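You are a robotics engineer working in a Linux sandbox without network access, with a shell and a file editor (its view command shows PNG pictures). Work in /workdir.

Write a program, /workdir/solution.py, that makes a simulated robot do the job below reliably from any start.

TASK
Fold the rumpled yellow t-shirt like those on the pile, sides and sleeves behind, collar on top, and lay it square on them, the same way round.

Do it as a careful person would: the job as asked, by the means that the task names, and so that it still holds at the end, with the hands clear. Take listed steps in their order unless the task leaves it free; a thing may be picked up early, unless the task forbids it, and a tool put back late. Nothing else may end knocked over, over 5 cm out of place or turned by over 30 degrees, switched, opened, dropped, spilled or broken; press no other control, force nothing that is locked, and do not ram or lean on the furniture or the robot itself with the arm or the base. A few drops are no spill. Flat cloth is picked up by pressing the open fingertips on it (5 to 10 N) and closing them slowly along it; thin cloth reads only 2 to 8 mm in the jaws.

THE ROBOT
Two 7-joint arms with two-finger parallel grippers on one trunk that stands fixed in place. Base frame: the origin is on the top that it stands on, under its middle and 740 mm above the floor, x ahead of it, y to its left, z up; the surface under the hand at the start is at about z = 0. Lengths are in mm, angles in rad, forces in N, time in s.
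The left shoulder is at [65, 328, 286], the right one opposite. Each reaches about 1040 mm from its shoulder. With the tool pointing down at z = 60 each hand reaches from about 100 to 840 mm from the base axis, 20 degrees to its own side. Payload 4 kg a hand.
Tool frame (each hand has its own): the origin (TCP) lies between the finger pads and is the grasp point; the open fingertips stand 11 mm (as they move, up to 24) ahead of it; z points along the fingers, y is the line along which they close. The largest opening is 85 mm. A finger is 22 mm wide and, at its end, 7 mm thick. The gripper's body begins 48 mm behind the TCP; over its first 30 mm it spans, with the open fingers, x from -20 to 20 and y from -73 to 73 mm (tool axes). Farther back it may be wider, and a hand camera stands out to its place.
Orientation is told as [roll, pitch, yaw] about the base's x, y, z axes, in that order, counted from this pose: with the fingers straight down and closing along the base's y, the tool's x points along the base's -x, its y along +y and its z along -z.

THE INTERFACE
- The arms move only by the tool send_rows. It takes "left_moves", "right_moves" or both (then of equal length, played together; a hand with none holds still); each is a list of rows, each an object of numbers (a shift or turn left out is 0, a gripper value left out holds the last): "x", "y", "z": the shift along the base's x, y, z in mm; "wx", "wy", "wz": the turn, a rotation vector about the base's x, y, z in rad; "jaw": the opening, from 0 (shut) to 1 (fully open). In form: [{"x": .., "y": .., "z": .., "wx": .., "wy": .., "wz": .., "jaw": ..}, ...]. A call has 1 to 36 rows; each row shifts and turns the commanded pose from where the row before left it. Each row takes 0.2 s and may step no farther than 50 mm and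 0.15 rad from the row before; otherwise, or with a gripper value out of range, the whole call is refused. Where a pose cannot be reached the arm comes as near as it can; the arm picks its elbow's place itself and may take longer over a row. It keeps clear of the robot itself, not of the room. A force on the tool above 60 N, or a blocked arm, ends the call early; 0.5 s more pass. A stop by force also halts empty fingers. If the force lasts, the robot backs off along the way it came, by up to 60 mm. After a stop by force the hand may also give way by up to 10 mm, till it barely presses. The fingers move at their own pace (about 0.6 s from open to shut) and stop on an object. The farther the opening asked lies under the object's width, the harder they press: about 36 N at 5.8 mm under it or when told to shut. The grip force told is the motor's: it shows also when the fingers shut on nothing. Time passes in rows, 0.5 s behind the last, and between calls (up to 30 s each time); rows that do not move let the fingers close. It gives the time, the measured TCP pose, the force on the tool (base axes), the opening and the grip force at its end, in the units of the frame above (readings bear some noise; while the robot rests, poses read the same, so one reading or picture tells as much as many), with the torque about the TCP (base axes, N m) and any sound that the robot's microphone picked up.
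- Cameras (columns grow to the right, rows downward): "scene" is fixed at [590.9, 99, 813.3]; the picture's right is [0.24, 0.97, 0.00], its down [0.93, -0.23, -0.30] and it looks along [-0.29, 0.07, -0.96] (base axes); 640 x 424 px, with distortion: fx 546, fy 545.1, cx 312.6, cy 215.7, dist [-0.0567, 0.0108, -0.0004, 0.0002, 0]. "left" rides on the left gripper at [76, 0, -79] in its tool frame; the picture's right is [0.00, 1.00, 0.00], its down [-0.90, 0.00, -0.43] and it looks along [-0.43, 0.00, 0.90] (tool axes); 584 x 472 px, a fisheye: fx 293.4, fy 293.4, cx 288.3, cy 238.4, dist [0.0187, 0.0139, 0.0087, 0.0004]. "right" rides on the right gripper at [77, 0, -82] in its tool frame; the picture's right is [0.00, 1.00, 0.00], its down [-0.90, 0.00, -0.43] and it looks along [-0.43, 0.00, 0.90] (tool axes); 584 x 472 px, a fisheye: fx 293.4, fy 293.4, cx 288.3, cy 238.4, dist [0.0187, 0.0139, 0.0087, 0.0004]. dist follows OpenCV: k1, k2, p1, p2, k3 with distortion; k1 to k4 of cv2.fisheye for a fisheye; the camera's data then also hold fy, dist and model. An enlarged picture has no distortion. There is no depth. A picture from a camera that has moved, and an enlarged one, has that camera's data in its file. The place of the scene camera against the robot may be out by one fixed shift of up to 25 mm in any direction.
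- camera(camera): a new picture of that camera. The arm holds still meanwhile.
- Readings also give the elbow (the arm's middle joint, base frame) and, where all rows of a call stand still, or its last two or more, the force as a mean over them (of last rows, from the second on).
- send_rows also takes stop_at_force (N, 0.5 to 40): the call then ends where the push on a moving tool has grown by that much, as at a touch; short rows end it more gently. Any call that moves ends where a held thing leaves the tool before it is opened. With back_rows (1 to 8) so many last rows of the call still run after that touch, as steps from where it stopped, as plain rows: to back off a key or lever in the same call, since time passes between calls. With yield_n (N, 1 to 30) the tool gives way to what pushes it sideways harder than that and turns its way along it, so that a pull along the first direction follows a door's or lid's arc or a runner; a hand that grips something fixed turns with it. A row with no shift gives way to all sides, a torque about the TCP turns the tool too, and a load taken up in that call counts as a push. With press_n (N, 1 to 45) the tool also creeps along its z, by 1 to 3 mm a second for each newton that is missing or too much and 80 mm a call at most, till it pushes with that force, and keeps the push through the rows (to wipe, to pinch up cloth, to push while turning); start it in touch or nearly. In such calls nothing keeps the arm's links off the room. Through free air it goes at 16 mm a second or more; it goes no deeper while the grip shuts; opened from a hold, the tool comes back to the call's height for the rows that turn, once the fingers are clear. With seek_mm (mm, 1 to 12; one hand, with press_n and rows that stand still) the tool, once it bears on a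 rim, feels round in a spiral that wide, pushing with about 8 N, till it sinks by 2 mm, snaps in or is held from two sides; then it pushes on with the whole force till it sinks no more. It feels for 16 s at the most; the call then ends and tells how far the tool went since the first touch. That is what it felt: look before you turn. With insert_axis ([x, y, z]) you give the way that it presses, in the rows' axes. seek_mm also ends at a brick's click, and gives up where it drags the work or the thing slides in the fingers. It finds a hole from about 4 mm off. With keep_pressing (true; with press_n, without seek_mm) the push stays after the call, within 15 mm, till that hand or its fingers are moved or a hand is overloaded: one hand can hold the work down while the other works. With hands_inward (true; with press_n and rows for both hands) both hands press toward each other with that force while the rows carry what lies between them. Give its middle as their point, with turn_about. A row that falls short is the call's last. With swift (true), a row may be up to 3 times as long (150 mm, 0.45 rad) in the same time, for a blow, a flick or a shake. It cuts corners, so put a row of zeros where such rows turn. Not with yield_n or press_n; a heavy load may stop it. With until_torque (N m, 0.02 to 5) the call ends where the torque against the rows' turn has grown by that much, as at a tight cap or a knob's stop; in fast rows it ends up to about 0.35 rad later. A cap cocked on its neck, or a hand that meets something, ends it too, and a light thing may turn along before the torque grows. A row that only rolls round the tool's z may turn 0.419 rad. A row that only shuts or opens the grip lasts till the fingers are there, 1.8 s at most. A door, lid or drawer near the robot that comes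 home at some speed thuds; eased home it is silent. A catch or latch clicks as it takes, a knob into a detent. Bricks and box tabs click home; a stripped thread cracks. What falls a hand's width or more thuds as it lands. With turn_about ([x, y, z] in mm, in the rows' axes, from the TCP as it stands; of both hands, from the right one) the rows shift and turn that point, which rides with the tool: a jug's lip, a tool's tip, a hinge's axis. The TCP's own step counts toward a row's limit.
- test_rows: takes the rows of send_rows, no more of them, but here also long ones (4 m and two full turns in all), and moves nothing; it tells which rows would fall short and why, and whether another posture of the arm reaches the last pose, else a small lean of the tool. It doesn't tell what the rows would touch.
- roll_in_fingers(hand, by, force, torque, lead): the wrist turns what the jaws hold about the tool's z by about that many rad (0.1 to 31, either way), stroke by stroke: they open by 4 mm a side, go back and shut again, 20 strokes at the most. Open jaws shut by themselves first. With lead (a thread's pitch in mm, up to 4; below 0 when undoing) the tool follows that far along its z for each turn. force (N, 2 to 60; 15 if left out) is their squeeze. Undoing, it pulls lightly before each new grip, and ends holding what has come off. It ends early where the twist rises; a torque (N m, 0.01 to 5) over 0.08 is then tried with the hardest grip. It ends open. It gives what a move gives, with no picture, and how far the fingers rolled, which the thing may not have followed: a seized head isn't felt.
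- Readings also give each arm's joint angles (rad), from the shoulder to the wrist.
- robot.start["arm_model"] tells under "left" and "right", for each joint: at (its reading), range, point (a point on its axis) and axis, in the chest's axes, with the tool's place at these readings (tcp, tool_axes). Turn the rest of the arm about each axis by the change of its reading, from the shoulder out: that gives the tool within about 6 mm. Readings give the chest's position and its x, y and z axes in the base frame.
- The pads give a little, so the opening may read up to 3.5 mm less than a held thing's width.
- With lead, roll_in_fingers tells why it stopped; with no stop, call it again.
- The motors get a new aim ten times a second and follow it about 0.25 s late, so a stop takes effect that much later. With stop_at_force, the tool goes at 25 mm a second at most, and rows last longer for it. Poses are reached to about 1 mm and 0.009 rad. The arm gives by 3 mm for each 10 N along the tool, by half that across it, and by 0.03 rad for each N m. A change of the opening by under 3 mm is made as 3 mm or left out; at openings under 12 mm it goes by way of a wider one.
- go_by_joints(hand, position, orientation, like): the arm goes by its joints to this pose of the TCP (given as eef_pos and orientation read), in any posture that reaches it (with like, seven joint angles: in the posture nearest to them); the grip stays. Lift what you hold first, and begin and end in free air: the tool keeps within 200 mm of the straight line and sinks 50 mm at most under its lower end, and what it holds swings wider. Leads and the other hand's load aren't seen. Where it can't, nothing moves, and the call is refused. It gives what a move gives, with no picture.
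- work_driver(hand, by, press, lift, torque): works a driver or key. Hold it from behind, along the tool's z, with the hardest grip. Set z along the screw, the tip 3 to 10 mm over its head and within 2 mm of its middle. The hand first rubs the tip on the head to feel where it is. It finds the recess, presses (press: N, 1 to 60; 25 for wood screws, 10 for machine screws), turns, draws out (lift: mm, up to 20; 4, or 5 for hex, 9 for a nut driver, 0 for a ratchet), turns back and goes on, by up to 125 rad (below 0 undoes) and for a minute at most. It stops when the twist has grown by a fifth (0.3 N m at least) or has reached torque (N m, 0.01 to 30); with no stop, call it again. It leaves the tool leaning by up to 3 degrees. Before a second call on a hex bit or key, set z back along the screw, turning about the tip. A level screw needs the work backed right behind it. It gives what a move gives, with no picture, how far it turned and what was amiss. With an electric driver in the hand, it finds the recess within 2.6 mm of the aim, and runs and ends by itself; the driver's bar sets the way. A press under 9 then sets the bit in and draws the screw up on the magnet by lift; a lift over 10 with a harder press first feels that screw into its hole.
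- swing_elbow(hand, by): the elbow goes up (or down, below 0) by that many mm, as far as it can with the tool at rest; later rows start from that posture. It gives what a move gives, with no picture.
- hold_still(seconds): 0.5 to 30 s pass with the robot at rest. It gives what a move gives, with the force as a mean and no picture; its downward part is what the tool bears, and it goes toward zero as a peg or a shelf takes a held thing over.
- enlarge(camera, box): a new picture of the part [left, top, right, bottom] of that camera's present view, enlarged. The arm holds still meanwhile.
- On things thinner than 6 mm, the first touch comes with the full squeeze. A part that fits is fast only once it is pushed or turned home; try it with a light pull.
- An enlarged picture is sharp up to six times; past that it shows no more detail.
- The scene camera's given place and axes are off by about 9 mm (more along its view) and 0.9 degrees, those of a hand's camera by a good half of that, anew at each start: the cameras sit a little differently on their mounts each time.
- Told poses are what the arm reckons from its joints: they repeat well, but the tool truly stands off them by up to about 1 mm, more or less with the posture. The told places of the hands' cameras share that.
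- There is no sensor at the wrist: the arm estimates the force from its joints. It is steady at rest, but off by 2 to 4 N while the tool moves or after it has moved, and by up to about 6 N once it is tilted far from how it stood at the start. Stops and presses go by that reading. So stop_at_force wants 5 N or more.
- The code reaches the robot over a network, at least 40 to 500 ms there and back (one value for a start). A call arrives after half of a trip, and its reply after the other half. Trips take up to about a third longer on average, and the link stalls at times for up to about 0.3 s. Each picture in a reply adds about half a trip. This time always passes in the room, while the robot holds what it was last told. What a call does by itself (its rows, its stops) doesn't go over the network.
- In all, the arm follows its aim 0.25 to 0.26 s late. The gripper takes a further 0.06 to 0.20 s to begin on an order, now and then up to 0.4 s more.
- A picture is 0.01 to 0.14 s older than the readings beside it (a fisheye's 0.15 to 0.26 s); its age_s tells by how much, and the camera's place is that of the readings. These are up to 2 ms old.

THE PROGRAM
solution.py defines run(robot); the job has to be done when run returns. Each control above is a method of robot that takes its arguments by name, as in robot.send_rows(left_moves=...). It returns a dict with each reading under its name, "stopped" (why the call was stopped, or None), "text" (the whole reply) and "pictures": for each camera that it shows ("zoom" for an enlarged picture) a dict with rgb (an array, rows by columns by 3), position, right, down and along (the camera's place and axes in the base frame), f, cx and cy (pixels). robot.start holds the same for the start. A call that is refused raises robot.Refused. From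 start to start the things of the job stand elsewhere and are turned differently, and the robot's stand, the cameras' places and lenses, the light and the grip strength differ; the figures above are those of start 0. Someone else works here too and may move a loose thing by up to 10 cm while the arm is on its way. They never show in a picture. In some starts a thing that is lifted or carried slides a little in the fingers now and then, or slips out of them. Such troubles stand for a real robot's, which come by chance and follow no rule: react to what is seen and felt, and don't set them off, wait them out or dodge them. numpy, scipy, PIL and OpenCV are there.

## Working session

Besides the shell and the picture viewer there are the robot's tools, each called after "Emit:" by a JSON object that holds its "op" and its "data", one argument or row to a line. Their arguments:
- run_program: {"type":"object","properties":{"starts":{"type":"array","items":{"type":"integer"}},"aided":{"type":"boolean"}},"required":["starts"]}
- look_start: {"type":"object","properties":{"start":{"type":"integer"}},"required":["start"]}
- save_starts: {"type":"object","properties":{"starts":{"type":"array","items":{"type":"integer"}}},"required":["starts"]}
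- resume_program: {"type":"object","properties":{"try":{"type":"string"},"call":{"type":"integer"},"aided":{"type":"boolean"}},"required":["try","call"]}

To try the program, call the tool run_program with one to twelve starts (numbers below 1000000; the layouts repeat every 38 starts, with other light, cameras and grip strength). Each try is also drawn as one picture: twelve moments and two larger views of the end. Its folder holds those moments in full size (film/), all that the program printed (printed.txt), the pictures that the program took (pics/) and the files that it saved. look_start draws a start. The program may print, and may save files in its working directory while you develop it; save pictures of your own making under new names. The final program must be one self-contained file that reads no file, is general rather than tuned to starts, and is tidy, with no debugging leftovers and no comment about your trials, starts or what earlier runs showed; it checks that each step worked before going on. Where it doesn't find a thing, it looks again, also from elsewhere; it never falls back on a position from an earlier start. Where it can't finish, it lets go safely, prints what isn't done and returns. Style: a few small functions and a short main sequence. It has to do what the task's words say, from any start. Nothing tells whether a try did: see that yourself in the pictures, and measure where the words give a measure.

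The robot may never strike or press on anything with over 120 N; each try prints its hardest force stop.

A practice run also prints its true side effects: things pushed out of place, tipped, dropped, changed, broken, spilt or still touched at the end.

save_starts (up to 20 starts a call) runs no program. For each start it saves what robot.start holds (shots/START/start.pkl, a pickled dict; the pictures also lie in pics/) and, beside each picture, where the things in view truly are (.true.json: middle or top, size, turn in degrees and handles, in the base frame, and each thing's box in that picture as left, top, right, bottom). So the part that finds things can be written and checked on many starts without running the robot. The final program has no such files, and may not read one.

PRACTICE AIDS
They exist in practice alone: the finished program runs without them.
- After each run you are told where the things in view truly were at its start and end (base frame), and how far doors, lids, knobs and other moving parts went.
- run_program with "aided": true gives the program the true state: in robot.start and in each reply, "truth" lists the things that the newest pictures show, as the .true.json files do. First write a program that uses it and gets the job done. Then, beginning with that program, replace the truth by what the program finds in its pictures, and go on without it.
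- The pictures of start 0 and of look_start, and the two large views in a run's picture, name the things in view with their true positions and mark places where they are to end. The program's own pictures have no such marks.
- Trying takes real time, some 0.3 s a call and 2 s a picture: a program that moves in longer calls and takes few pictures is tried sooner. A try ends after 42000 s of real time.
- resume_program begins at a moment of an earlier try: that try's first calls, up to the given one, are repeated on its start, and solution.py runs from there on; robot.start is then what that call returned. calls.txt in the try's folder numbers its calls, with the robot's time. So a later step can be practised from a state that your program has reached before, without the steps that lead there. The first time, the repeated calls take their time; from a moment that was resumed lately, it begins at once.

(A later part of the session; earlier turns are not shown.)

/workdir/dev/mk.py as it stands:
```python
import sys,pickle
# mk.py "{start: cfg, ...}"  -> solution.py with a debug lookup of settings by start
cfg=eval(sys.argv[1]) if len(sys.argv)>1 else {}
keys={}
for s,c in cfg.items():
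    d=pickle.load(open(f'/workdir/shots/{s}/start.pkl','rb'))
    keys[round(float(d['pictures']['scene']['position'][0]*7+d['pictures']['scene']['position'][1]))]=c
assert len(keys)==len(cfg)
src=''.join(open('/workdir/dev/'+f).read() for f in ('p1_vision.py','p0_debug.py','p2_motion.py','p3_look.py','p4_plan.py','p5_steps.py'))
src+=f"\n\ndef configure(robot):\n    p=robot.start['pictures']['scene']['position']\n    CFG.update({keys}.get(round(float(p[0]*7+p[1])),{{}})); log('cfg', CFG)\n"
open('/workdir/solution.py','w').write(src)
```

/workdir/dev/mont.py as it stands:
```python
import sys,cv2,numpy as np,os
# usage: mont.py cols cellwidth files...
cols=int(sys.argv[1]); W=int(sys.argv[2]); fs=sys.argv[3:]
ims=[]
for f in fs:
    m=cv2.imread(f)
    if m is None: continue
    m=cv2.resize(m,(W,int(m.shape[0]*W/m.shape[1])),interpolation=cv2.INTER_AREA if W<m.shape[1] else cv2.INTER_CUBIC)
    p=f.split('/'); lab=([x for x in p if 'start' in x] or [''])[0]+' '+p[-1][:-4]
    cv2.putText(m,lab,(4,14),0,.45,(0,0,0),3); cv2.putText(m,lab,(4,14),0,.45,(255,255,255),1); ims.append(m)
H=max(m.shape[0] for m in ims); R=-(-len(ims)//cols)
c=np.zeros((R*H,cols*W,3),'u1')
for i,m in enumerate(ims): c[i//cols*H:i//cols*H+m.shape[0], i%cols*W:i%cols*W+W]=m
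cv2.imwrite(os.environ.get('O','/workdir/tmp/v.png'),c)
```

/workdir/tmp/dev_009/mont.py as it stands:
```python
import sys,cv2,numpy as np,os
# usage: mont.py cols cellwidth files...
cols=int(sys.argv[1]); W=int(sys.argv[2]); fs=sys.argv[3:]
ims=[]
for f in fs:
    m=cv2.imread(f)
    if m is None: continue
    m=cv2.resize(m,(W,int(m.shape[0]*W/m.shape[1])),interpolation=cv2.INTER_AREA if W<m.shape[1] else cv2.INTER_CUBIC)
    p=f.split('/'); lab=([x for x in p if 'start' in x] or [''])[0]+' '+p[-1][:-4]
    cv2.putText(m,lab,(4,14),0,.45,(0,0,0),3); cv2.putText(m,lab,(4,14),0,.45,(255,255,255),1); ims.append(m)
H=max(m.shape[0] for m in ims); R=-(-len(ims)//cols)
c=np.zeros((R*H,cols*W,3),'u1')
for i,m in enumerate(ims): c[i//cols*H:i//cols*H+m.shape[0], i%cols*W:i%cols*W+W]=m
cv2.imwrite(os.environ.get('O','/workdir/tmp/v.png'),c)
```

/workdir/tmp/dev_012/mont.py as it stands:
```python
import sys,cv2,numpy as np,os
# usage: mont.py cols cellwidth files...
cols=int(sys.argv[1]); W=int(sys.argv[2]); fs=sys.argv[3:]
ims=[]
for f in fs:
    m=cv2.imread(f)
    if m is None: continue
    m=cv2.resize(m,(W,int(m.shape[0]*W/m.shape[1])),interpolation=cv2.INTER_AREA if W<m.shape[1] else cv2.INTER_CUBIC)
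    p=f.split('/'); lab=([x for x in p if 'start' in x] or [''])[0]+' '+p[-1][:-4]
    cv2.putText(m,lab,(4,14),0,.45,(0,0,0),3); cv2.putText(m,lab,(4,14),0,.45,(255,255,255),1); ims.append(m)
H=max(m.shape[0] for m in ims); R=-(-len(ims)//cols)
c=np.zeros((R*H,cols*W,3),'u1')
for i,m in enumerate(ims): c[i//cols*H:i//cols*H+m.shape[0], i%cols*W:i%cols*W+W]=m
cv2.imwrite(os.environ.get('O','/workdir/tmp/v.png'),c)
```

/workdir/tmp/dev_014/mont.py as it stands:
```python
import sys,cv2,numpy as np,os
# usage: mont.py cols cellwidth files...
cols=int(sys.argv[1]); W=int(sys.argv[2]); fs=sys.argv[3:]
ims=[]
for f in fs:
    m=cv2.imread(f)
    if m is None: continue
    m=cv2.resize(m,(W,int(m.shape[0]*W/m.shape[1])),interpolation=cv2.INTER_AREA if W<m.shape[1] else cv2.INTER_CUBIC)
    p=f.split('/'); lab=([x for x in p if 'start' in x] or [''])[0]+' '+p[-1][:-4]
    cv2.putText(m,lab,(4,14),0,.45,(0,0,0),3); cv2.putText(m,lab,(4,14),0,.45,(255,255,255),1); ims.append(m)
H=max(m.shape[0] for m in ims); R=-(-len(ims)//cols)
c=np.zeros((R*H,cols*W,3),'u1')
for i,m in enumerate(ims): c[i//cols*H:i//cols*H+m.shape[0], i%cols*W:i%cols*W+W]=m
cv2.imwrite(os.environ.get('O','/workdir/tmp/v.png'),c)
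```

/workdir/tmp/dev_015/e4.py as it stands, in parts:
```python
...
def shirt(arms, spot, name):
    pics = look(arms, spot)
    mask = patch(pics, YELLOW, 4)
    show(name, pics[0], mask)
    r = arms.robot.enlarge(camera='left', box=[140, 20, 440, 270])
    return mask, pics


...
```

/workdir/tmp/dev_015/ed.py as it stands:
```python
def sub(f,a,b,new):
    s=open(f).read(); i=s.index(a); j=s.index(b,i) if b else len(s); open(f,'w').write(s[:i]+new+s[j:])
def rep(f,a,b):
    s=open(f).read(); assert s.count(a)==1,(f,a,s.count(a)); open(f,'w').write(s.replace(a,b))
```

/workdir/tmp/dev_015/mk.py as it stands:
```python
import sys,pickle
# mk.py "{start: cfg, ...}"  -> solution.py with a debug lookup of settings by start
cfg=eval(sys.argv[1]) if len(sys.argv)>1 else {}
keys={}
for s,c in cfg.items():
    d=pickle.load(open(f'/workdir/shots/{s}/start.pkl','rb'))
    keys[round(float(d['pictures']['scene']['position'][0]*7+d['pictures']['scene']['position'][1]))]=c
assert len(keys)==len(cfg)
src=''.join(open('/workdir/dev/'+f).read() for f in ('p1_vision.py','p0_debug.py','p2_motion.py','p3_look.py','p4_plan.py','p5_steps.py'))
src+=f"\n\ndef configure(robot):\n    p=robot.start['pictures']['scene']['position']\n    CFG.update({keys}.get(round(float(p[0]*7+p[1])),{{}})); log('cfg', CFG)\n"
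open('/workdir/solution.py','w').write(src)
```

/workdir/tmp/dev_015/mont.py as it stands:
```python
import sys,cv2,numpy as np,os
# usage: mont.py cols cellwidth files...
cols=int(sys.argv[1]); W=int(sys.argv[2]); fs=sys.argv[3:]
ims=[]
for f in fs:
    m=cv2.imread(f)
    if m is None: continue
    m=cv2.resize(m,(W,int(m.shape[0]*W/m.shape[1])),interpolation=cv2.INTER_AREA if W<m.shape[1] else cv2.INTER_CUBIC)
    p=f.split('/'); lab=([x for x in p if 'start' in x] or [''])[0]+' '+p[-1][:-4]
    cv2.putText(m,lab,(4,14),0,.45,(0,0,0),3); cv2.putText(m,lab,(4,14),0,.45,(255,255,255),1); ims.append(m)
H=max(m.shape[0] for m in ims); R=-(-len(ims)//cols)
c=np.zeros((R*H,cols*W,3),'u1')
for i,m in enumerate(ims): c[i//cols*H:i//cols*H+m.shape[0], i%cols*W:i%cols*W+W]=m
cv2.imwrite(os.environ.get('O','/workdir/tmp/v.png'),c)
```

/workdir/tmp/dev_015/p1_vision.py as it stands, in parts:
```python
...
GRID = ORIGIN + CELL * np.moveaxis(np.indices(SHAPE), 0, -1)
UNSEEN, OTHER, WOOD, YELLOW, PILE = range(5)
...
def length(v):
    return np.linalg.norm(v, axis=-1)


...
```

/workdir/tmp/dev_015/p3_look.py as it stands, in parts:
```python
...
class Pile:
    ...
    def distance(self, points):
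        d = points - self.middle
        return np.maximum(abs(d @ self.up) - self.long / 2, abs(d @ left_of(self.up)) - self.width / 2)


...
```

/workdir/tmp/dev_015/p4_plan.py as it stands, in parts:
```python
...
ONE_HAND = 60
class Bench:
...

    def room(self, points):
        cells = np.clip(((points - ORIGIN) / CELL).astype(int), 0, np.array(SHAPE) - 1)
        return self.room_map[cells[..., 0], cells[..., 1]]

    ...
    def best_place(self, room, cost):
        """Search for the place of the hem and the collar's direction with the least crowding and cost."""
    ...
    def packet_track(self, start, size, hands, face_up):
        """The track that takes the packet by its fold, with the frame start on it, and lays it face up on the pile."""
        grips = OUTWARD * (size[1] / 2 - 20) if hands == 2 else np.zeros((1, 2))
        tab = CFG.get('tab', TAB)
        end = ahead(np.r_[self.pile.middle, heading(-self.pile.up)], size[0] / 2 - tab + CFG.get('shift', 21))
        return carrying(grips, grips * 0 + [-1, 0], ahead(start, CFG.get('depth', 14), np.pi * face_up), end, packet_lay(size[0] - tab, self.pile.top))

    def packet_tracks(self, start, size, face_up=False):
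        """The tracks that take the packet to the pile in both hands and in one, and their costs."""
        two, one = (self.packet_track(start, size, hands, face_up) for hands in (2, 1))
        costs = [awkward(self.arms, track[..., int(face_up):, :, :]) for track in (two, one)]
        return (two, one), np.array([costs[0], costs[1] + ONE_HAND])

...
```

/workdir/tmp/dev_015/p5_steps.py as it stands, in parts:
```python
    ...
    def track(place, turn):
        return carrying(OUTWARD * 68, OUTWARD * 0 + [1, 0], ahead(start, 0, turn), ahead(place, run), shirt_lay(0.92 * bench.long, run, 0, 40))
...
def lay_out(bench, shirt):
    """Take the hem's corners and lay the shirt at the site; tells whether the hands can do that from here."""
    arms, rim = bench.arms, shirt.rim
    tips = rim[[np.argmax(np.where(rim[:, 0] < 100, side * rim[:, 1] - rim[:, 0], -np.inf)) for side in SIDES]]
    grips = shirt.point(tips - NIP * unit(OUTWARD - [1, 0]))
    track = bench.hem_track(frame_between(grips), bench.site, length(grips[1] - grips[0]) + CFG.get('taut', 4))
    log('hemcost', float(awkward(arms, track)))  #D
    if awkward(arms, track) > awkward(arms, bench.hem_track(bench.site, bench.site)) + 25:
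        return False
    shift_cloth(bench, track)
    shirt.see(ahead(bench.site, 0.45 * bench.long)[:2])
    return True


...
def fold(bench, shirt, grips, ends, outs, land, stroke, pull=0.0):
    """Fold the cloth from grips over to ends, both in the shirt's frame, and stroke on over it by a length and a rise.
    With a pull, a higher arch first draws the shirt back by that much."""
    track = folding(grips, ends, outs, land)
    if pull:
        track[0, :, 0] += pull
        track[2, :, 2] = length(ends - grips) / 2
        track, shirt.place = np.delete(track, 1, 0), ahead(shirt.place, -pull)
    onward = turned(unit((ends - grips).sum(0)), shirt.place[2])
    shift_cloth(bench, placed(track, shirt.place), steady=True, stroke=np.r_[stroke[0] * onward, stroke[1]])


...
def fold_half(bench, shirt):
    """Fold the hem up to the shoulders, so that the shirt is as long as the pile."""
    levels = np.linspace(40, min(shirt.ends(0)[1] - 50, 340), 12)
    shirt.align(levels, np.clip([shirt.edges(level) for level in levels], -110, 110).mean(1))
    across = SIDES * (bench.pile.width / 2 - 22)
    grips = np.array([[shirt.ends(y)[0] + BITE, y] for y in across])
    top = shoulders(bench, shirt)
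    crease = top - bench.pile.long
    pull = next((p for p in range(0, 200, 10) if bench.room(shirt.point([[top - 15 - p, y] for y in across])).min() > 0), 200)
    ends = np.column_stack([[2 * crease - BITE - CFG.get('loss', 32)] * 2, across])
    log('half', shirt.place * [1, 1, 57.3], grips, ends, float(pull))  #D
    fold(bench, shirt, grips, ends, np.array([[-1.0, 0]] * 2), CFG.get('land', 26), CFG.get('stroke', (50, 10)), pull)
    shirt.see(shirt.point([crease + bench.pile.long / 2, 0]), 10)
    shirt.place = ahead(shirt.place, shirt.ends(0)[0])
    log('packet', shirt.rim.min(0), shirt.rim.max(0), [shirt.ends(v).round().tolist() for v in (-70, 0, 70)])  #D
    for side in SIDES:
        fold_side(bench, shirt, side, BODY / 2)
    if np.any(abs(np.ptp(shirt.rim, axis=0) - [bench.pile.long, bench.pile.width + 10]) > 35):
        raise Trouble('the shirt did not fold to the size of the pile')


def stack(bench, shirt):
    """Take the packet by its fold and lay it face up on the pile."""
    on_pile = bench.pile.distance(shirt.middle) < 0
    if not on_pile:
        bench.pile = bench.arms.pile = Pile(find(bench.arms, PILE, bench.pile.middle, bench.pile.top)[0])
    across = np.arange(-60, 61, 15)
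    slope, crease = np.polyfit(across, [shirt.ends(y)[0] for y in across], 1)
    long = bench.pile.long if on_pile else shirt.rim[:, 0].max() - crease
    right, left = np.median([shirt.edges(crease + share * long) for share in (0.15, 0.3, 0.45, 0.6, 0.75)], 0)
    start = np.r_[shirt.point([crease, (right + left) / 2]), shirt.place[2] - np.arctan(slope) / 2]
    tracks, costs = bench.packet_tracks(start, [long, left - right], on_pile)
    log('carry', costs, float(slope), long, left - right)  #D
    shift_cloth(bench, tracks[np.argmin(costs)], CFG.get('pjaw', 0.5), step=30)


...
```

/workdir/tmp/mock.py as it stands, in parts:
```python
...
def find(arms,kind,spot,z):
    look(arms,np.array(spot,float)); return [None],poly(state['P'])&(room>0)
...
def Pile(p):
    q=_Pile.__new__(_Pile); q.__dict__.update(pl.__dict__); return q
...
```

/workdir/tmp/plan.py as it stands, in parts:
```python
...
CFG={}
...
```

View /workdir/tmp/v.png

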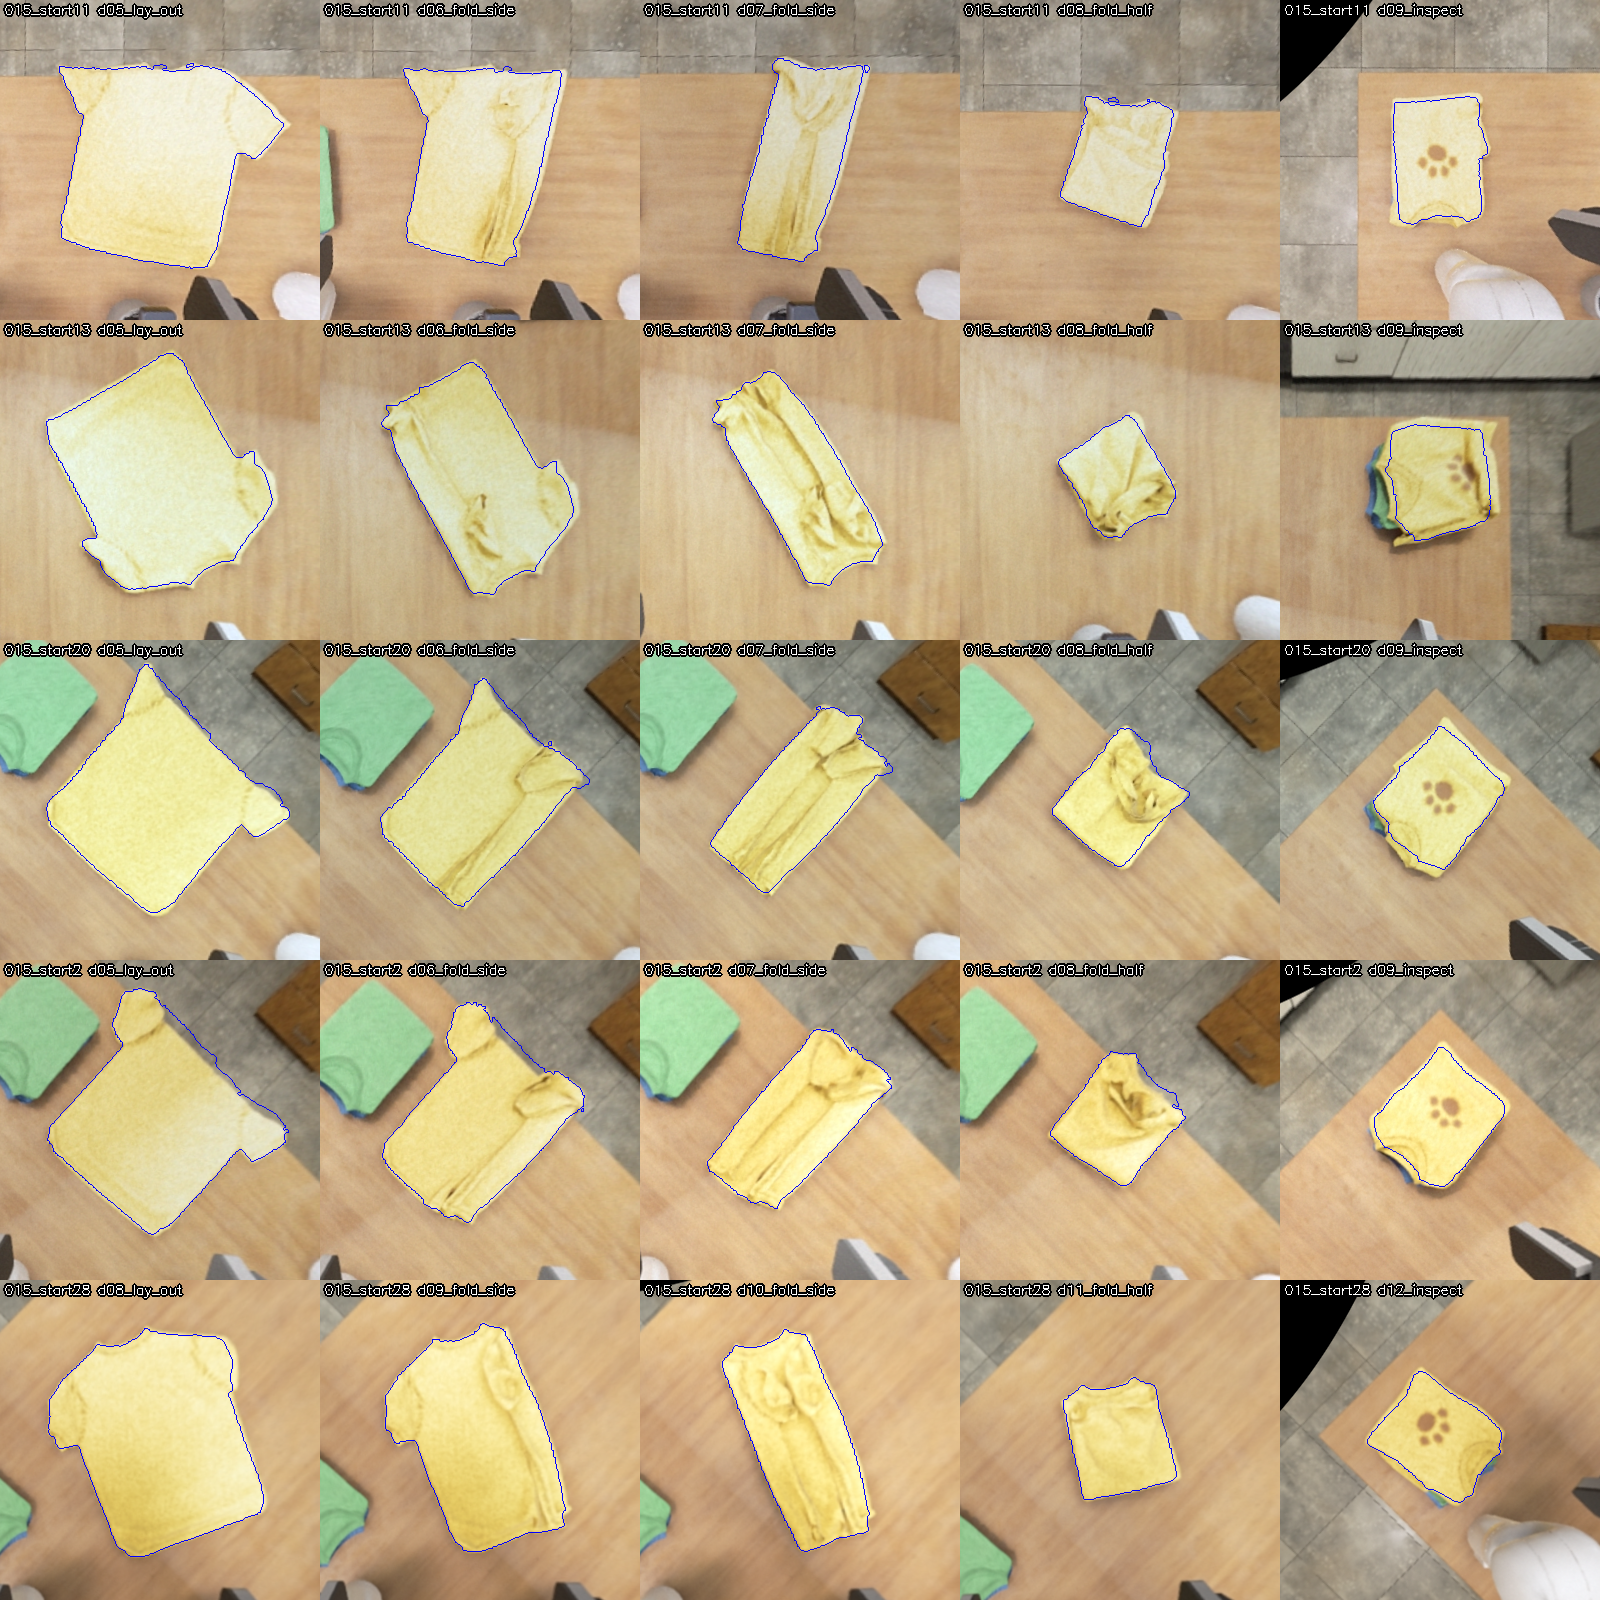

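```bash
cd /workdir/tmp; for s in 13 20 2 28 11; do echo "== $s"; grep -A9 -E "^half" ../runs/015_start$s/log.txt | cut -c1-250; done; cd ..;  python3 dev/mont.py 6 260 $(for s in 1 7 9 17 8 0 3; do ls runs/015_start$s/d*.png | grep -v inspect | tail -4 | sed -n '1p;3p;4p'; done)
```

```text
== 13
half [622.23, 120.07, -148.53] [[51.22, -69.3], [41.9, 69.3]] [[361.12, -69.3], [361.12, 69.3]] 0.0
track fold 3.66 left: [542.37, 152.42, 5.0, 4.46, 0.0, 0.0, 0.0] -> [278.07, -9.39, 26.0, 4.46, 0.34, 0.21, 0.0] right: [622.69, 39.09, 5.0, 2.12, 0.0, 0.0, 0.0] -> [350.44, -127.59, 26.0, 2.12, 0.26, 0.15, 0.0]
  travel[21] t=193.9 r=999 l:[565, 148, 129] F[1, 0, 0] w47.1 q-0.3,-1.8 r:[643, 52, 130] F[1, 0, 3] w47.1 q0.5,-1.5
  pinch[3] t=195.1 r=1003 l:[565, 147, 30] F[1, 1, -1] w47.1 q-0.2,-1.9 r:[642, 52, 29] F[0, -2, 1] w47.1 q0.5,-1.4
  pinch[16] t=198.9 r=1057 l:[545, 151, 28] F[6, 0, 6] w6.4 q-0.2,-1.9 r:[623, 40, 28] F[2, 2, 6] w3.7 q0.4,-1.4
  follow[12] t=202.1 r=1108 l:[268, -13, 44] F[0, 0, 0] w5.3 q0.2,-3.0 r:[343, -132, 47] F[0, 0, 2] w3.7 q-0.1,-1.1
  let_go[6] t=204.2 r=1139 l:[225, -40, 144] F[1, 0, 0] w28.1 q0.4,-2.8 r:[301, -158, 147] F[0, 0, 2] w27.6 q0.8,-1.5
  travel[19] t=208.7 r=1149 l:[390, 380, 400] F[-2, 0, 0] w85.1 q1.4,-0.3 r:[390, -380, 400] F[0, 2, 1] w85.1 q1.3,-0.4
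  travel[10] t=222.3 r=1159 l:[231, 202, 420] F[3, 0, 0] w85.1 q-0.1,-0.0 r:[192, -272, 425] F[1, -2, 2] w85.1 q-0.0,-0.0
   TRUE fold_half name=yellow t-shirt centre=[348.0, -43.0, 15.0] corners=[[221.0, -21.0, 4.0], [302.0, -163.0, 4.0], [472.0, -68.0, 20.0], [379.0, 76.0, 9.0]] top_z=56.0 own_corners=[[263.0, -30.0, 39.0], [296.0, -131.0, 14.0], [367.0, -109.0, 19.0]
== 20
half [231.08, 67.98, -41.3] [[36.77, -69.5], [38.68, 69.5]] [[342.88, -69.5], [342.88, 69.5]] 80.0
track fold 3.55 right: [212.85, -8.5, 5.0, 1.65, -0.0, 0.0, 0.0] -> [382.73, -157.71, 26.0, 1.65, -0.3, 0.26, 0.0] left: [306.01, 94.68, 5.0, 3.99, -0.0, 0.0, 0.0] -> [474.46, -53.27, 26.0, 3.99, -0.3, 0.26, 0.0]
  travel[22] t=225.0 r=1097 l:[289, 109, 130] F[0, 1, 0] w47.2 q-0.4,-1.9 r:[190, -10, 129] F[-1, 1, -1] w47.2 q-2.0,-1.9
  pinch[3] t=226.4 r=1103 l:[289, 110, 28] F[-1, 0, 0] w47.2 q-0.2,-2.0 r:[190, -10, 29] F[0, -2, -1] w47.2 q-2.3,-1.6
  pinch[16] t=230.3 r=1156 l:[306, 95, 28] F[-4, 2, 9] w6.9 q-0.2,-2.0 r:[212, -8, 28] F[-1, -2, 4] w3.3 q-2.3,-1.6
  follow[12] t=233.5 r=1200 l:[483, -60, 46] F[1, 0, 0] w5.3 q-0.3,-1.7 r:[390, -165, 46] F[-3, -3, -1] w3.3 q-2.3,-0.8
  let_go[6] t=235.7 r=1224 l:[517, -91, 146] F[0, 1, -1] w28.1 q-0.3,-1.7 r:[428, -198, 146] F[1, -2, 0] w28.1 q-2.2,-1.0
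  travel[20] t=240.6 r=1230 l:[390, 380, 401] F[0, 0, 0] w85.1 q-0.3,0.1 r:[390, -379, 400] F[-1, -2, -2] w85.1 q-2.1,0.3
  travel[10] t=251.9 r=1238 l:[261, 170, 425] F[-2, 2, -1] w85.1 q-0.3,-0.0 r:[193, -285, 425] F[-1, -3, 0] w85.1 q-0.0,0.1
   TRUE fold_half name=yellow t-shirt centre=[418.0, -94.0, 11.0] corners=[[281.0, -100.0, 9.0], [435.0, -238.0, 1.0], [569.0, -115.0, -3.0], [391.0, 39.0, 16.0]] top_z=50.0 own_corners=[[436.0, -163.0, 21.0], [474.0, -113.0, 24.0], [512.0, -108.0, 1
== 2
half [239.11, 151.06, -41.42] [[60.08, -69.3], [34.27, 69.3]] [[350.73, -69.3], [350.73, 69.3]] 90.0
track fold 3.57 right: [238.31, 59.35, 5.0, 1.65, -0.0, 0.0, 0.0] -> [388.77, -73.4, 26.0, 1.65, -0.3, 0.26, 0.0] left: [310.66, 180.36, 5.0, 3.99, -0.0, 0.0, 0.0] -> [480.47, 30.54, 26.0, 3.99, -0.3, 0.26, 0.0]
  travel[22] t=226.9 r=1062 l:[293, 196, 130] F[-1, -2, 0] w47.2 q-0.5,-1.6 r:[215, 58, 128] F[2, 1, 1] w46.8 q-0.4,-2.9
  pinch[3] t=228.3 r=1068 l:[293, 196, 29] F[-1, -1, 1] w47.2 q-0.2,-1.9 r:[215, 58, 29] F[1, 1, 1] w47.2 q-0.1,-2.8
  pinch[16] t=232.1 r=1118 l:[310, 181, 28] F[-3, 1, 7] w4.8 q-0.2,-1.9 r:[239, 60, 26] F[0, 0, 6] w3.2 q-0.1,-2.7
  follow[12] t=235.2 r=1163 l:[488, 23, 46] F[-1, -3, 1] w4.4 q-0.3,-1.6 r:[396, -80, 45] F[4, 0, 1] w3.2 q-0.3,-1.8
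  let_go[6] t=237.4 r=1191 l:[524, -8, 146] F[0, -2, -3] w28.4 q-0.3,-1.6 r:[433, -114, 145] F[3, 1, 0] w28.4 q-0.3,-1.8
  travel[23] t=242.7 r=1202 l:[218, 239, 416] F[2, -1, -1] w85.2 q-0.1,0.1 r:[214, -244, 416] F[0, -1, 0] w84.8 q-0.1,0.1
   TRUE fold_half name=yellow t-shirt centre=[413.0, -13.0, 13.0] corners=[[286.0, -33.0, 10.0], [433.0, -151.0, 10.0], [552.0, -9.0, 17.0], [389.0, 122.0, 9.0]] top_z=72.0 own_corners=[[465.0, -74.0, 16.0], [498.0, -24.0, 17.0], [424.0, -56.0, 15.0]
packet [-3.32, -106.41] [232.14, 98.75] [[11.0, 220.0], [0.0, 216.0], [-2.0, 228.0]]
== 28
half [192.24, -27.75, 20.89] [[40.96, -71.61], [42.25, 71.61]] [[365.25, -71.61], [365.25, 71.61]] 0.0
track fold 1.96 right: [256.04, -80.05, 5.0, 1.94, 0.0, -0.0, 0.0] -> [559.02, 35.54, 26.0, 1.94, -0.29, -0.08, 0.0] left: [206.19, 54.21, 5.0, 4.68, 0.0, -0.0, 0.0] -> [507.97, 169.35, 26.0, 4.68, -0.37, -0.14, 0.0]
  travel[22] t=348.5 r=1943 l:[184, 56, 129] F[-1, 0, -2] w46.8 q-1.9,-1.9 r:[235, -88, 129] F[1, -2, 0] w47.2 q-0.7,-2.5
  pinch[3] t=349.8 r=1946 l:[183, 55, 29] F[-1, 0, -1] w46.8 q-2.3,-1.5 r:[235, -89, 29] F[1, -1, 2] w47.2 q-0.3,-2.7
  pinch[16] t=353.6 r=1980 l:[206, 53, 28] F[-4, -1, 9] w4.8 q-2.3,-1.5 r:[255, -81, 28] F[-1, -2, 8] w6.4 q-0.3,-2.7
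  follow[12] t=356.8 r=2012 l:[517, 173, 46] F[0, 0, -1] w2.8 q-2.3,-1.2 r:[567, 38, 47] F[0, -1, 0] w4.8 q-0.5,-1.9
  let_go[7] t=359.4 r=2033 l:[565, 191, 146] F[0, 0, 0] w27.6 q-2.3,-1.3 r:[610, 52, 147] F[0, -2, 0] w27.6 q-0.5,-1.9
  travel[21] t=364.3 r=2037 l:[389, 380, 400] F[0, 1, -2] w85.3 q-2.2,0.3 r:[390, -378, 400] F[-1, -2, 0] w85.3 q-0.9,0.1
  travel[10] t=377.1 r=2047 l:[271, 274, 420] F[-1, 0, 1] w85.3 q-0.1,-0.0 r:[338, -152, 425] F[0, -2, 1] w85.3 q-0.3,-0.2
   TRUE fold_half name=yellow t-shirt centre=[493.0, 92.0, 13.0] corners=[[613.0, 26.0, 7.0], [581.0, 208.0, 2.0], [376.0, 162.0, 16.0], [420.0, -20.0, 23.0]] top_z=43.0 own_corners=[[595.0, 72.0, 11.0], [564.0, 158.0, 18.0], [491.0, 129.0, 17.0], [5
== 11
half [129.96, 9.08, -15.09] [[44.64, -69.31], [37.98, 69.31]] [[342.69, -69.31], [342.69, 69.31]] 50.0
track fold 2.4 right: [155.02, -69.46, 5.0, 1.71, -0.0, 0.0, 0.0] -> [394.52, -134.04, 26.0, 1.71, -0.39, 0.1, 0.0] left: [184.68, 66.12, 5.0, 4.45, -0.0, 0.0, 0.0] -> [430.61, -0.19, 26.0, 4.45, -0.39, 0.1, 0.0]
  travel[21] t=238.2 r=1106 l:[163, 72, 129] F[-1, -1, 0] w47.2 q-0.9,-3.0 r:[132, -73, 129] F[0, -1, -1] w47.2 q-1.7,-1.8
  pinch[3] t=239.7 r=1111 l:[163, 71, 30] F[0, -2, -1] w47.2 q-0.2,-3.1 r:[132, -73, 29] F[2, 0, -1] w47.2 q-2.1,-1.4
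  pinch[16] t=243.8 r=1161 l:[183, 67, 27] F[-2, -2, 8] w4.0 q-0.3,-3.0 r:[154, -69, 27] F[-1, 1, 6] w2.1 q-2.1,-1.3
  follow[12] t=247.0 r=1205 l:[441, -2, 46] F[-2, -2, -2] w4.0 q-0.5,-2.2 r:[405, -137, 46] F[1, -2, -1] w2.1 q-2.2,-1.0
  let_go[5] t=249.4 r=1229 l:[489, -15, 146] F[-2, -2, -1] w27.9 q-0.5,-2.1 r:[453, -149, 146] F[0, 0, 2] w27.9 q-2.1,-1.1
  travel[20] t=254.2 r=1233 l:[391, 379, 400] F[0, -3, -2] w85.3 q-0.9,0.1 r:[391, -379, 399] F[0, -1, 2] w85.3 q-2.1,0.3
  travel[10] t=267.2 r=1242 l:[232, 199, 420] F[0, 0, 0] w85.3 q-0.2,0.1 r:[190, -273, 424] F[1, -2, -2] w85.3 q-0.0,-0.0
   TRUE fold_half name=yellow t-shirt centre=[396.0, -57.0, 12.0] corners=[[495.0, -170.0, 12.0], [531.0, -2.0, -8.0], [325.0, 58.0, 12.0], [265.0, -111.0, 17.0]] top_z=40.0 own_corners=[[423.0, -106.0, 17.0], [453.0, -55.0, 27.0], [478.0, -86.0, 35.
```

View /workdir/tmp/v.png

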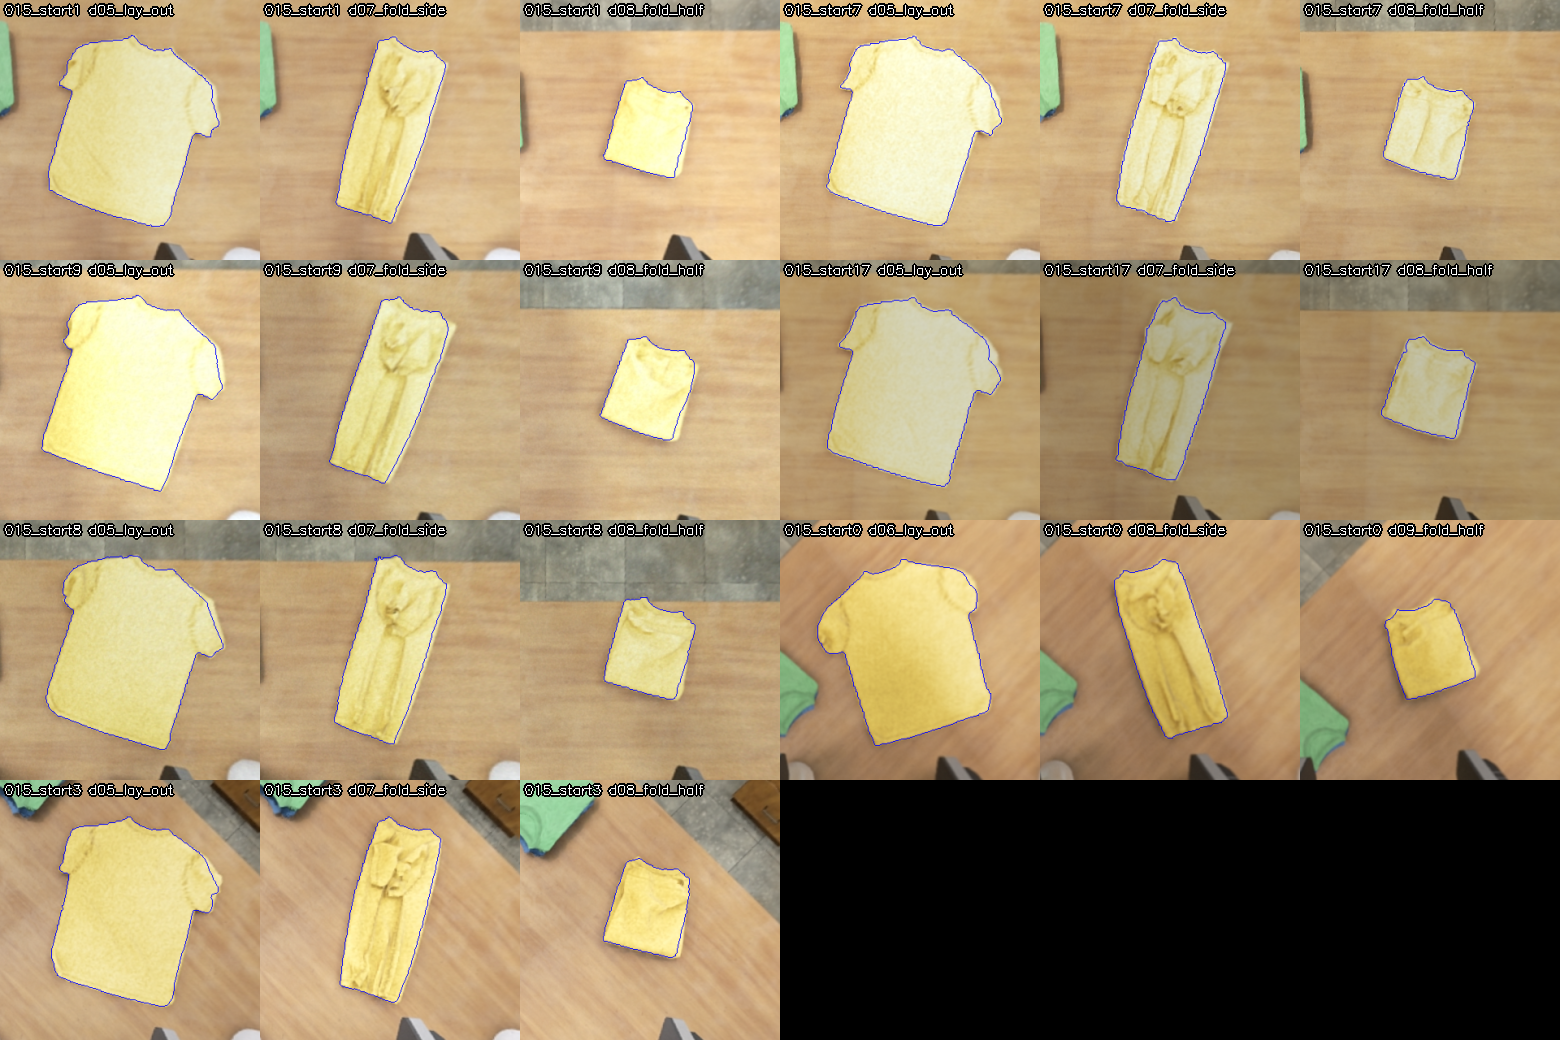

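```bash
cd /workdir/dev; python3 - <<'E'
from ed import *
rep('p4_plan.py',"""    def room(self, points):""","""    def check_pile(self, shirt):
        \"\"\"Look at the pile again, unless the shirt hides it; if it has been moved, choose a new site.\"\"\"
        before = self.pile
        if before.distance(GRID[shirt.mask]).min() > 0:
            self.pile = self.arms.pile = Pile(find(self.arms, PILE, before.middle, before.top)[0])
        if length(self.pile.middle - before.middle) > 20:
            self.site = self.best_place(self.flat_room, self.folding_cost)

    def room(self, points):""")
rep('p4_plan.py',"CFG.get('shift', 21)","CFG.get('shift', 24)")
rep('p4_plan.py',"costs[1] + ONE_HAND","costs[1] + CFG.get('one', ONE_HAND)")
rep('p5_steps.py',"""    on_pile = bench.pile.distance(shirt.middle) < 0
    if not on_pile:
        bench.pile = bench.arms.pile = Pile(find(bench.arms, PILE, bench.pile.middle, bench.pile.top)[0])
""","""    bench.check_pile(shirt)
    on_pile = bench.pile.distance(shirt.middle) < 0
""")
rep('p5_steps.py',"""    arms, rim = bench.arms, shirt.rim
    tips =""","""    bench.check_pile(shirt)
    arms, rim = bench.arms, shirt.rim
    tips =""")
rep('p5_steps.py',"CFG.get('loss', 32)","CFG.get('loss', 28)")
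rep('p5_steps.py',"""        track[2, :, 2] = length(ends - grips) / 2
""","""        track[2, :, 0] -= CFG.get('slack', 26)
        track[2, :, 2] = length(ends - grips) / 2
""")
E
cd ../tmp; python3 mock.py 11 2>&1 | cut -c1-160 | tail -8; cd ../dev;  python3 mk.py "{13: dict(one=-5,rounds=1), 24: dict(rounds=1), 18: dict(rounds=1), 10: dict(rounds=1), 12: dict(rounds=1), 22: dict(rounds=1), 37: dict(rounds=1), 23: dict(rounds=1), 14: dict(rounds=1), 21: dict(rounds=1), 5: dict(rounds=1), 4: dict(redo=1)}"
```

```text
track fold 0.2 left: [200.29, 111.7, 5.0, 2.95, 0.0, 0.0, 0.0] -> [186.49, 41.18, 10.0, 2.95, 0.08, 0.39, 0.0] right: [469.89, 102.79, 5.0, 2.74, 0.0, 0.0, 0.0]
edges [[-91.0, 93.0], [-91.0, 93.0], [-92.0, 93.0], [-92.0, 93.0], [-92.0, 93.0], [-92.0, 92.0], [0.0, 0.0]] [0.21, 356.64] -92.67 93.46
half [147.59, -3.96, -11.16] [[35.95, -70.5], [36.32, 70.5]] [[344.48, -70.5], [344.48, 70.5]] 70.0
track fold 2.15 right: [169.22, -80.08, 5.0, 1.78, -0.0, 0.0, 0.0] -> [403.24, -126.24, 26.0, 1.78, -0.39, 0.08, 0.0] left: [196.87, 58.18, 5.0, 4.52, -0.0, 0.0
packet [-0.19, -93.06] [166.39, 92.96] [[-0.0, 164.0], [-0.0, 151.0], [0.0, 137.0]]
TROUBLE the shirt did not fold to the size of the pile
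Not done: the shirt did not fold to the size of the pile
rows 3290
```

Emit:
{"op": "run_program", "data": {
  "starts": [4,18,13,24,10,12,22,37,23,14,21,5],
  "aided": true
}}

```text
start 4: the program ran to its end; ended at 706 s after 273 calls; force stops 0; side effects: none; picture: runs/016_start4/film.png
truly, at the start (base frame, mm): yellow t-shirt middle [553.0, 59.0, 32.0], its own corners (two of the hem, then the upper outer ends) [[475.0, 44.0, 1.0], [546.0, 62.0, 1.0], [615.0, -32.0, 1.0], [488.0, 128.0, 1.0]], the middle of its top edge [639.0, 48.0, 5.0], 20% lying open; folded green t-shirt middle [587.0, 376.0, 31.0], turned 91.0 degrees; folded blue t-shirt middle [576.0, 384.0, 10.0], turned 89.0 degrees
truly, at the end (base frame, mm): yellow t-shirt middle [376.0, 63.0, 10.0], its own corners (two of the hem, then the upper outer ends) [[626.0, 71.0, 8.0], [399.0, 11.0, 4.0], [135.0, 123.0, 9.0], [492.0, -101.0, 1.0]], the middle of its top edge [248.0, -1.0, 2.0], 48% lying open; folded green t-shirt middle [587.0, 377.0, 31.0], turned 91.0 degrees; folded blue t-shirt middle [576.0, 384.0, 10.0], turned 89.0 degrees
Not done: the shirt does not come to lie flat

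start 18: the program ran to its end; ended at 287 s after 123 calls; force stops 0; side effects: none; picture: runs/016_start18/film.png
truly, at the start (base frame, mm): yellow t-shirt middle [205.0, 72.0, 32.0], its own corners (two of the hem, then the upper outer ends) [[129.0, 96.0, 1.0], [200.0, 78.0, 1.0], [215.0, -38.0, 1.0], [181.0, 164.0, 1.0]], the middle of its top edge [275.0, 20.0, 5.0], 21% lying open; folded green t-shirt middle [469.0, 276.0, 31.0], turned 46.0 degrees; folded blue t-shirt middle [467.0, 289.0, 10.0], turned 44.0 degrees
truly, at the end (base frame, mm): yellow t-shirt middle [352.0, 12.0, 14.0], its own corners (two of the hem, then the upper outer ends) [[394.0, -50.0, 6.0], [432.0, 12.0, 15.0], [415.0, -3.0, 23.0], [370.0, -65.0, 15.0]], the middle of its top edge [454.0, -64.0, -6.0], 31% lying open; folded green t-shirt middle [469.0, 276.0, 31.0], turned 46.0 degrees; folded blue t-shirt middle [467.0, 289.0, 10.0], turned 44.0 degrees
Not done: the shirt did not fold to the size of the pile

start 13: the program ran to its end; ended at 92 s after 40 calls; force stops 0; side effects: none; picture: runs/016_start13/film.png
truly, at the start (base frame, mm): yellow t-shirt middle [541.0, -187.0, 32.0], its own corners (two of the hem, then the upper outer ends) [[511.0, -113.0, 1.0], [542.0, -179.0, 1.0], [463.0, -265.0, 1.0], [596.0, -110.0, 1.0]], the middle of its top edge [546.0, -273.0, 5.0], 21% lying open
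truly, at the end (base frame, mm): yellow t-shirt middle [541.0, -187.0, 32.0], its own corners (two of the hem, then the upper outer ends) [[511.0, -113.0, 1.0], [542.0, -179.0, 1.0], [463.0, -265.0, 1.0], [596.0, -110.0, 1.0]], the middle of its top edge [546.0, -273.0, 5.0], 21% lying open
Not done: the pile is not clearly to be seen

start 24: the program ran to its end; ended at 264 s after 92 calls; force stops 0; side effects: none; picture: runs/016_start24/film.png
truly, at the start (base frame, mm): yellow t-shirt middle [602.0, -162.0, 32.0], its own corners (two of the hem, then the upper outer ends) [[569.0, -90.0, 1.0], [603.0, -155.0, 1.0], [528.0, -244.0, 1.0], [654.0, -83.0, 1.0]], the middle of its top edge [611.0, -249.0, 5.0], 21% lying open
truly, at the end (base frame, mm): yellow t-shirt middle [401.0, -40.0, 9.0], its own corners (two of the hem, then the upper outer ends) [[181.0, -19.0, 18.0], [212.0, 59.0, 18.0], [508.0, -8.0, 24.0], [471.0, -70.0, 15.0]], the middle of its top edge [587.0, -102.0, 2.0], 51% lying open
Not done: the sides did not fold to the width of the pile

start 10: the program ran to its end; ended at 302 s after 117 calls; force stops 0; side effects: none; picture: runs/016_start10/film.png
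truly, at the start (base frame, mm): yellow t-shirt middle [622.0, 6.0, 32.0], its own corners (two of the hem, then the upper outer ends) [[574.0, 69.0, 1.0], [621.0, 13.0, 1.0], [567.0, -90.0, 1.0], [655.0, 94.0, 1.0]], the middle of its top edge [649.0, -77.0, 5.0], 21% lying open
truly, at the end (base frame, mm): yellow t-shirt middle [846.0, 269.0, 54.0], its own corners (two of the hem, then the upper outer ends) [[741.0, 278.0, 47.0], [878.0, 385.0, 14.0], [871.0, 348.0, 53.0], [832.0, 246.0, 55.0]], the middle of its top edge [744.0, 338.0, 43.0], 31% lying open

start 12: the program ran to its end; ended at 320 s after 120 calls; force stops 0; side effects: none; picture: runs/016_start12/film.png
truly, at the start (base frame, mm): yellow t-shirt middle [568.0, -3.0, 32.0], its own corners (two of the hem, then the upper outer ends) [[507.0, 47.0, 1.0], [565.0, 4.0, 1.0], [537.0, -109.0, 1.0], [580.0, 91.0, 1.0]], the middle of its top edge [614.0, -76.0, 5.0], 20% lying open
truly, at the end (base frame, mm): yellow t-shirt middle [844.0, 197.0, 56.0], its own corners (two of the hem, then the upper outer ends) [[763.0, 197.0, 48.0], [886.0, 299.0, 30.0], [872.0, 260.0, 55.0], [788.0, 184.0, 62.0]], the middle of its top edge [752.0, 290.0, 43.0], 31% lying open

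start 22: the program ran to its end; ended at 334 s after 123 calls; force stops 0; side effects: none; picture: runs/016_start22/film.png
truly, at the start (base frame, mm): yellow t-shirt middle [495.0, 66.0, 32.0], its own corners (two of the hem, then the upper outer ends) [[420.0, 93.0, 1.0], [490.0, 72.0, 1.0], [501.0, -44.0, 1.0], [475.0, 159.0, 1.0]], the middle of its top edge [563.0, 12.0, 5.0], 21% lying open
truly, at the end (base frame, mm): yellow t-shirt middle [768.0, 266.0, 54.0], its own corners (two of the hem, then the upper outer ends) [[677.0, 273.0, 51.0], [772.0, 359.0, 46.0], [789.0, 379.0, 59.0], [738.0, 291.0, 58.0]], the middle of its top edge [669.0, 345.0, 43.0], 32% lying open

start 37: the program ran to its end; ended at 350 s after 134 calls; force stops 0; side effects: none; picture: runs/016_start37/film.png
truly, at the start (base frame, mm): yellow t-shirt middle [331.0, 132.0, 32.0], its own corners (two of the hem, then the upper outer ends) [[296.0, 204.0, 1.0], [331.0, 140.0, 1.0], [259.0, 48.0, 1.0], [380.0, 213.0, 1.0]], the middle of its top edge [343.0, 46.0, 5.0], 21% lying open; folded green t-shirt middle [611.0, 346.0, 31.0], turned 46.0 degrees; folded blue t-shirt middle [608.0, 359.0, 10.0], turned 44.0 degrees
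truly, at the end (base frame, mm): yellow t-shirt middle [626.0, 335.0, 55.0], its own corners (two of the hem, then the upper outer ends) [[536.0, 354.0, 49.0], [617.0, 427.0, 49.0], [596.0, 393.0, 48.0], [573.0, 284.0, 49.0]], the middle of its top edge [530.0, 415.0, 43.0], 31% lying open; folded green t-shirt middle [611.0, 346.0, 31.0], turned 46.0 degrees; folded blue t-shirt middle [608.0, 359.0, 10.0], turned 44.0 degrees

start 23: the program ran to its end; ended at 370 s after 132 calls; force stops 0; side effects: none; picture: runs/016_start23/film.png
truly, at the start (base frame, mm): yellow t-shirt middle [334.0, 66.0, 32.0], its own corners (two of the hem, then the upper outer ends) [[256.0, 82.0, 1.0], [329.0, 71.0, 1.0], [357.0, -42.0, 1.0], [301.0, 155.0, 1.0]], the middle of its top edge [410.0, 23.0, 5.0], 21% lying open; folded green t-shirt middle [287.0, 377.0, 31.0], turned 91.0 degrees; folded blue t-shirt middle [276.0, 384.0, 10.0], turned 89.0 degrees
truly, at the end (base frame, mm): yellow t-shirt middle [310.0, 381.0, 55.0], its own corners (two of the hem, then the upper outer ends) [[259.0, 323.0, 48.0], [269.0, 420.0, 49.0], [258.0, 378.0, 51.0], [262.0, 416.0, 59.0]], the middle of its top edge [174.0, 379.0, 43.0], 32% lying open; folded green t-shirt middle [287.0, 377.0, 31.0], turned 91.0 degrees; folded blue t-shirt middle [276.0, 384.0, 10.0], turned 89.0 degrees

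start 14: the program ran to its end; ended at 302 s after 120 calls; force stops 0; side effects: none; picture: runs/016_start14/film.png
truly, at the start (base frame, mm): yellow t-shirt middle [424.0, 80.0, 32.0], its own corners (two of the hem, then the upper outer ends) [[359.0, 126.0, 1.0], [421.0, 87.0, 1.0], [402.0, -28.0, 1.0], [428.0, 175.0, 1.0]], the middle of its top edge [476.0, 11.0, 5.0], 20% lying open; folded green t-shirt middle [681.0, 276.0, 31.0], turned 46.0 degrees; folded blue t-shirt middle [679.0, 289.0, 10.0], turned 44.0 degrees
truly, at the end (base frame, mm): yellow t-shirt middle [698.0, 268.0, 54.0], its own corners (two of the hem, then the upper outer ends) [[583.0, 262.0, 50.0], [698.0, 374.0, 46.0], [651.0, 306.0, 45.0], [633.0, 218.0, 54.0]], the middle of its top edge [612.0, 348.0, 44.0], 31% lying open

start 21: the program ran to its end; ended at 421 s after 180 calls; force stops 0; side effects: none; picture: runs/016_start21/film.png
truly, at the start (base frame, mm): yellow t-shirt middle [405.0, 216.0, 32.0], its own corners (two of the hem, then the upper outer ends) [[357.0, 279.0, 1.0], [405.0, 224.0, 1.0], [351.0, 120.0, 1.0], [438.0, 305.0, 1.0]], the middle of its top edge [434.0, 134.0, 5.0], 20% lying open; folded green t-shirt middle [681.0, 417.0, 31.0], turned 46.0 degrees; folded blue t-shirt middle [679.0, 430.0, 10.0], turned 44.0 degrees
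truly, at the end (base frame, mm): yellow t-shirt middle [263.0, -106.0, 16.0], its own corners (two of the hem, then the upper outer ends) [[423.0, -99.0, 2.0], [464.0, -117.0, 3.0], [286.0, -105.0, 1.0], [211.0, 18.0, 15.0]], the middle of its top edge [105.0, -114.0, 2.0], 34% lying open
Not done: the shirt does not come to lie flat

start 5: the program ran to its end; ended at 255 s after 98 calls; force stops 0; side effects: none; picture: runs/016_start5/film.png
truly, at the start (base frame, mm): yellow t-shirt middle [294.0, 77.0, 32.0], its own corners (two of the hem, then the upper outer ends) [[233.0, 128.0, 1.0], [292.0, 84.0, 1.0], [262.0, -29.0, 1.0], [307.0, 171.0, 1.0]], the middle of its top edge [340.0, 3.0, 5.0], 21% lying open; folded green t-shirt middle [540.0, 346.0, 31.0], turned 46.0 degrees; folded blue t-shirt middle [538.0, 359.0, 10.0], turned 44.0 degrees
truly, at the end (base frame, mm): yellow t-shirt middle [422.0, 76.0, 2.0], its own corners (two of the hem, then the upper outer ends) [[227.0, 180.0, 16.0], [274.0, 216.0, 27.0], [570.0, 32.0, -8.0], [459.0, 3.0, 37.0]], the middle of its top edge [529.0, 11.0, -83.0], 42% lying open; folded green t-shirt middle [540.0, 346.0, 31.0], turned 46.0 degrees; folded blue t-shirt middle [538.0, 359.0, 10.0], turned 44.0 degrees
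Not done: the sides did not fold to the width of the pile
```

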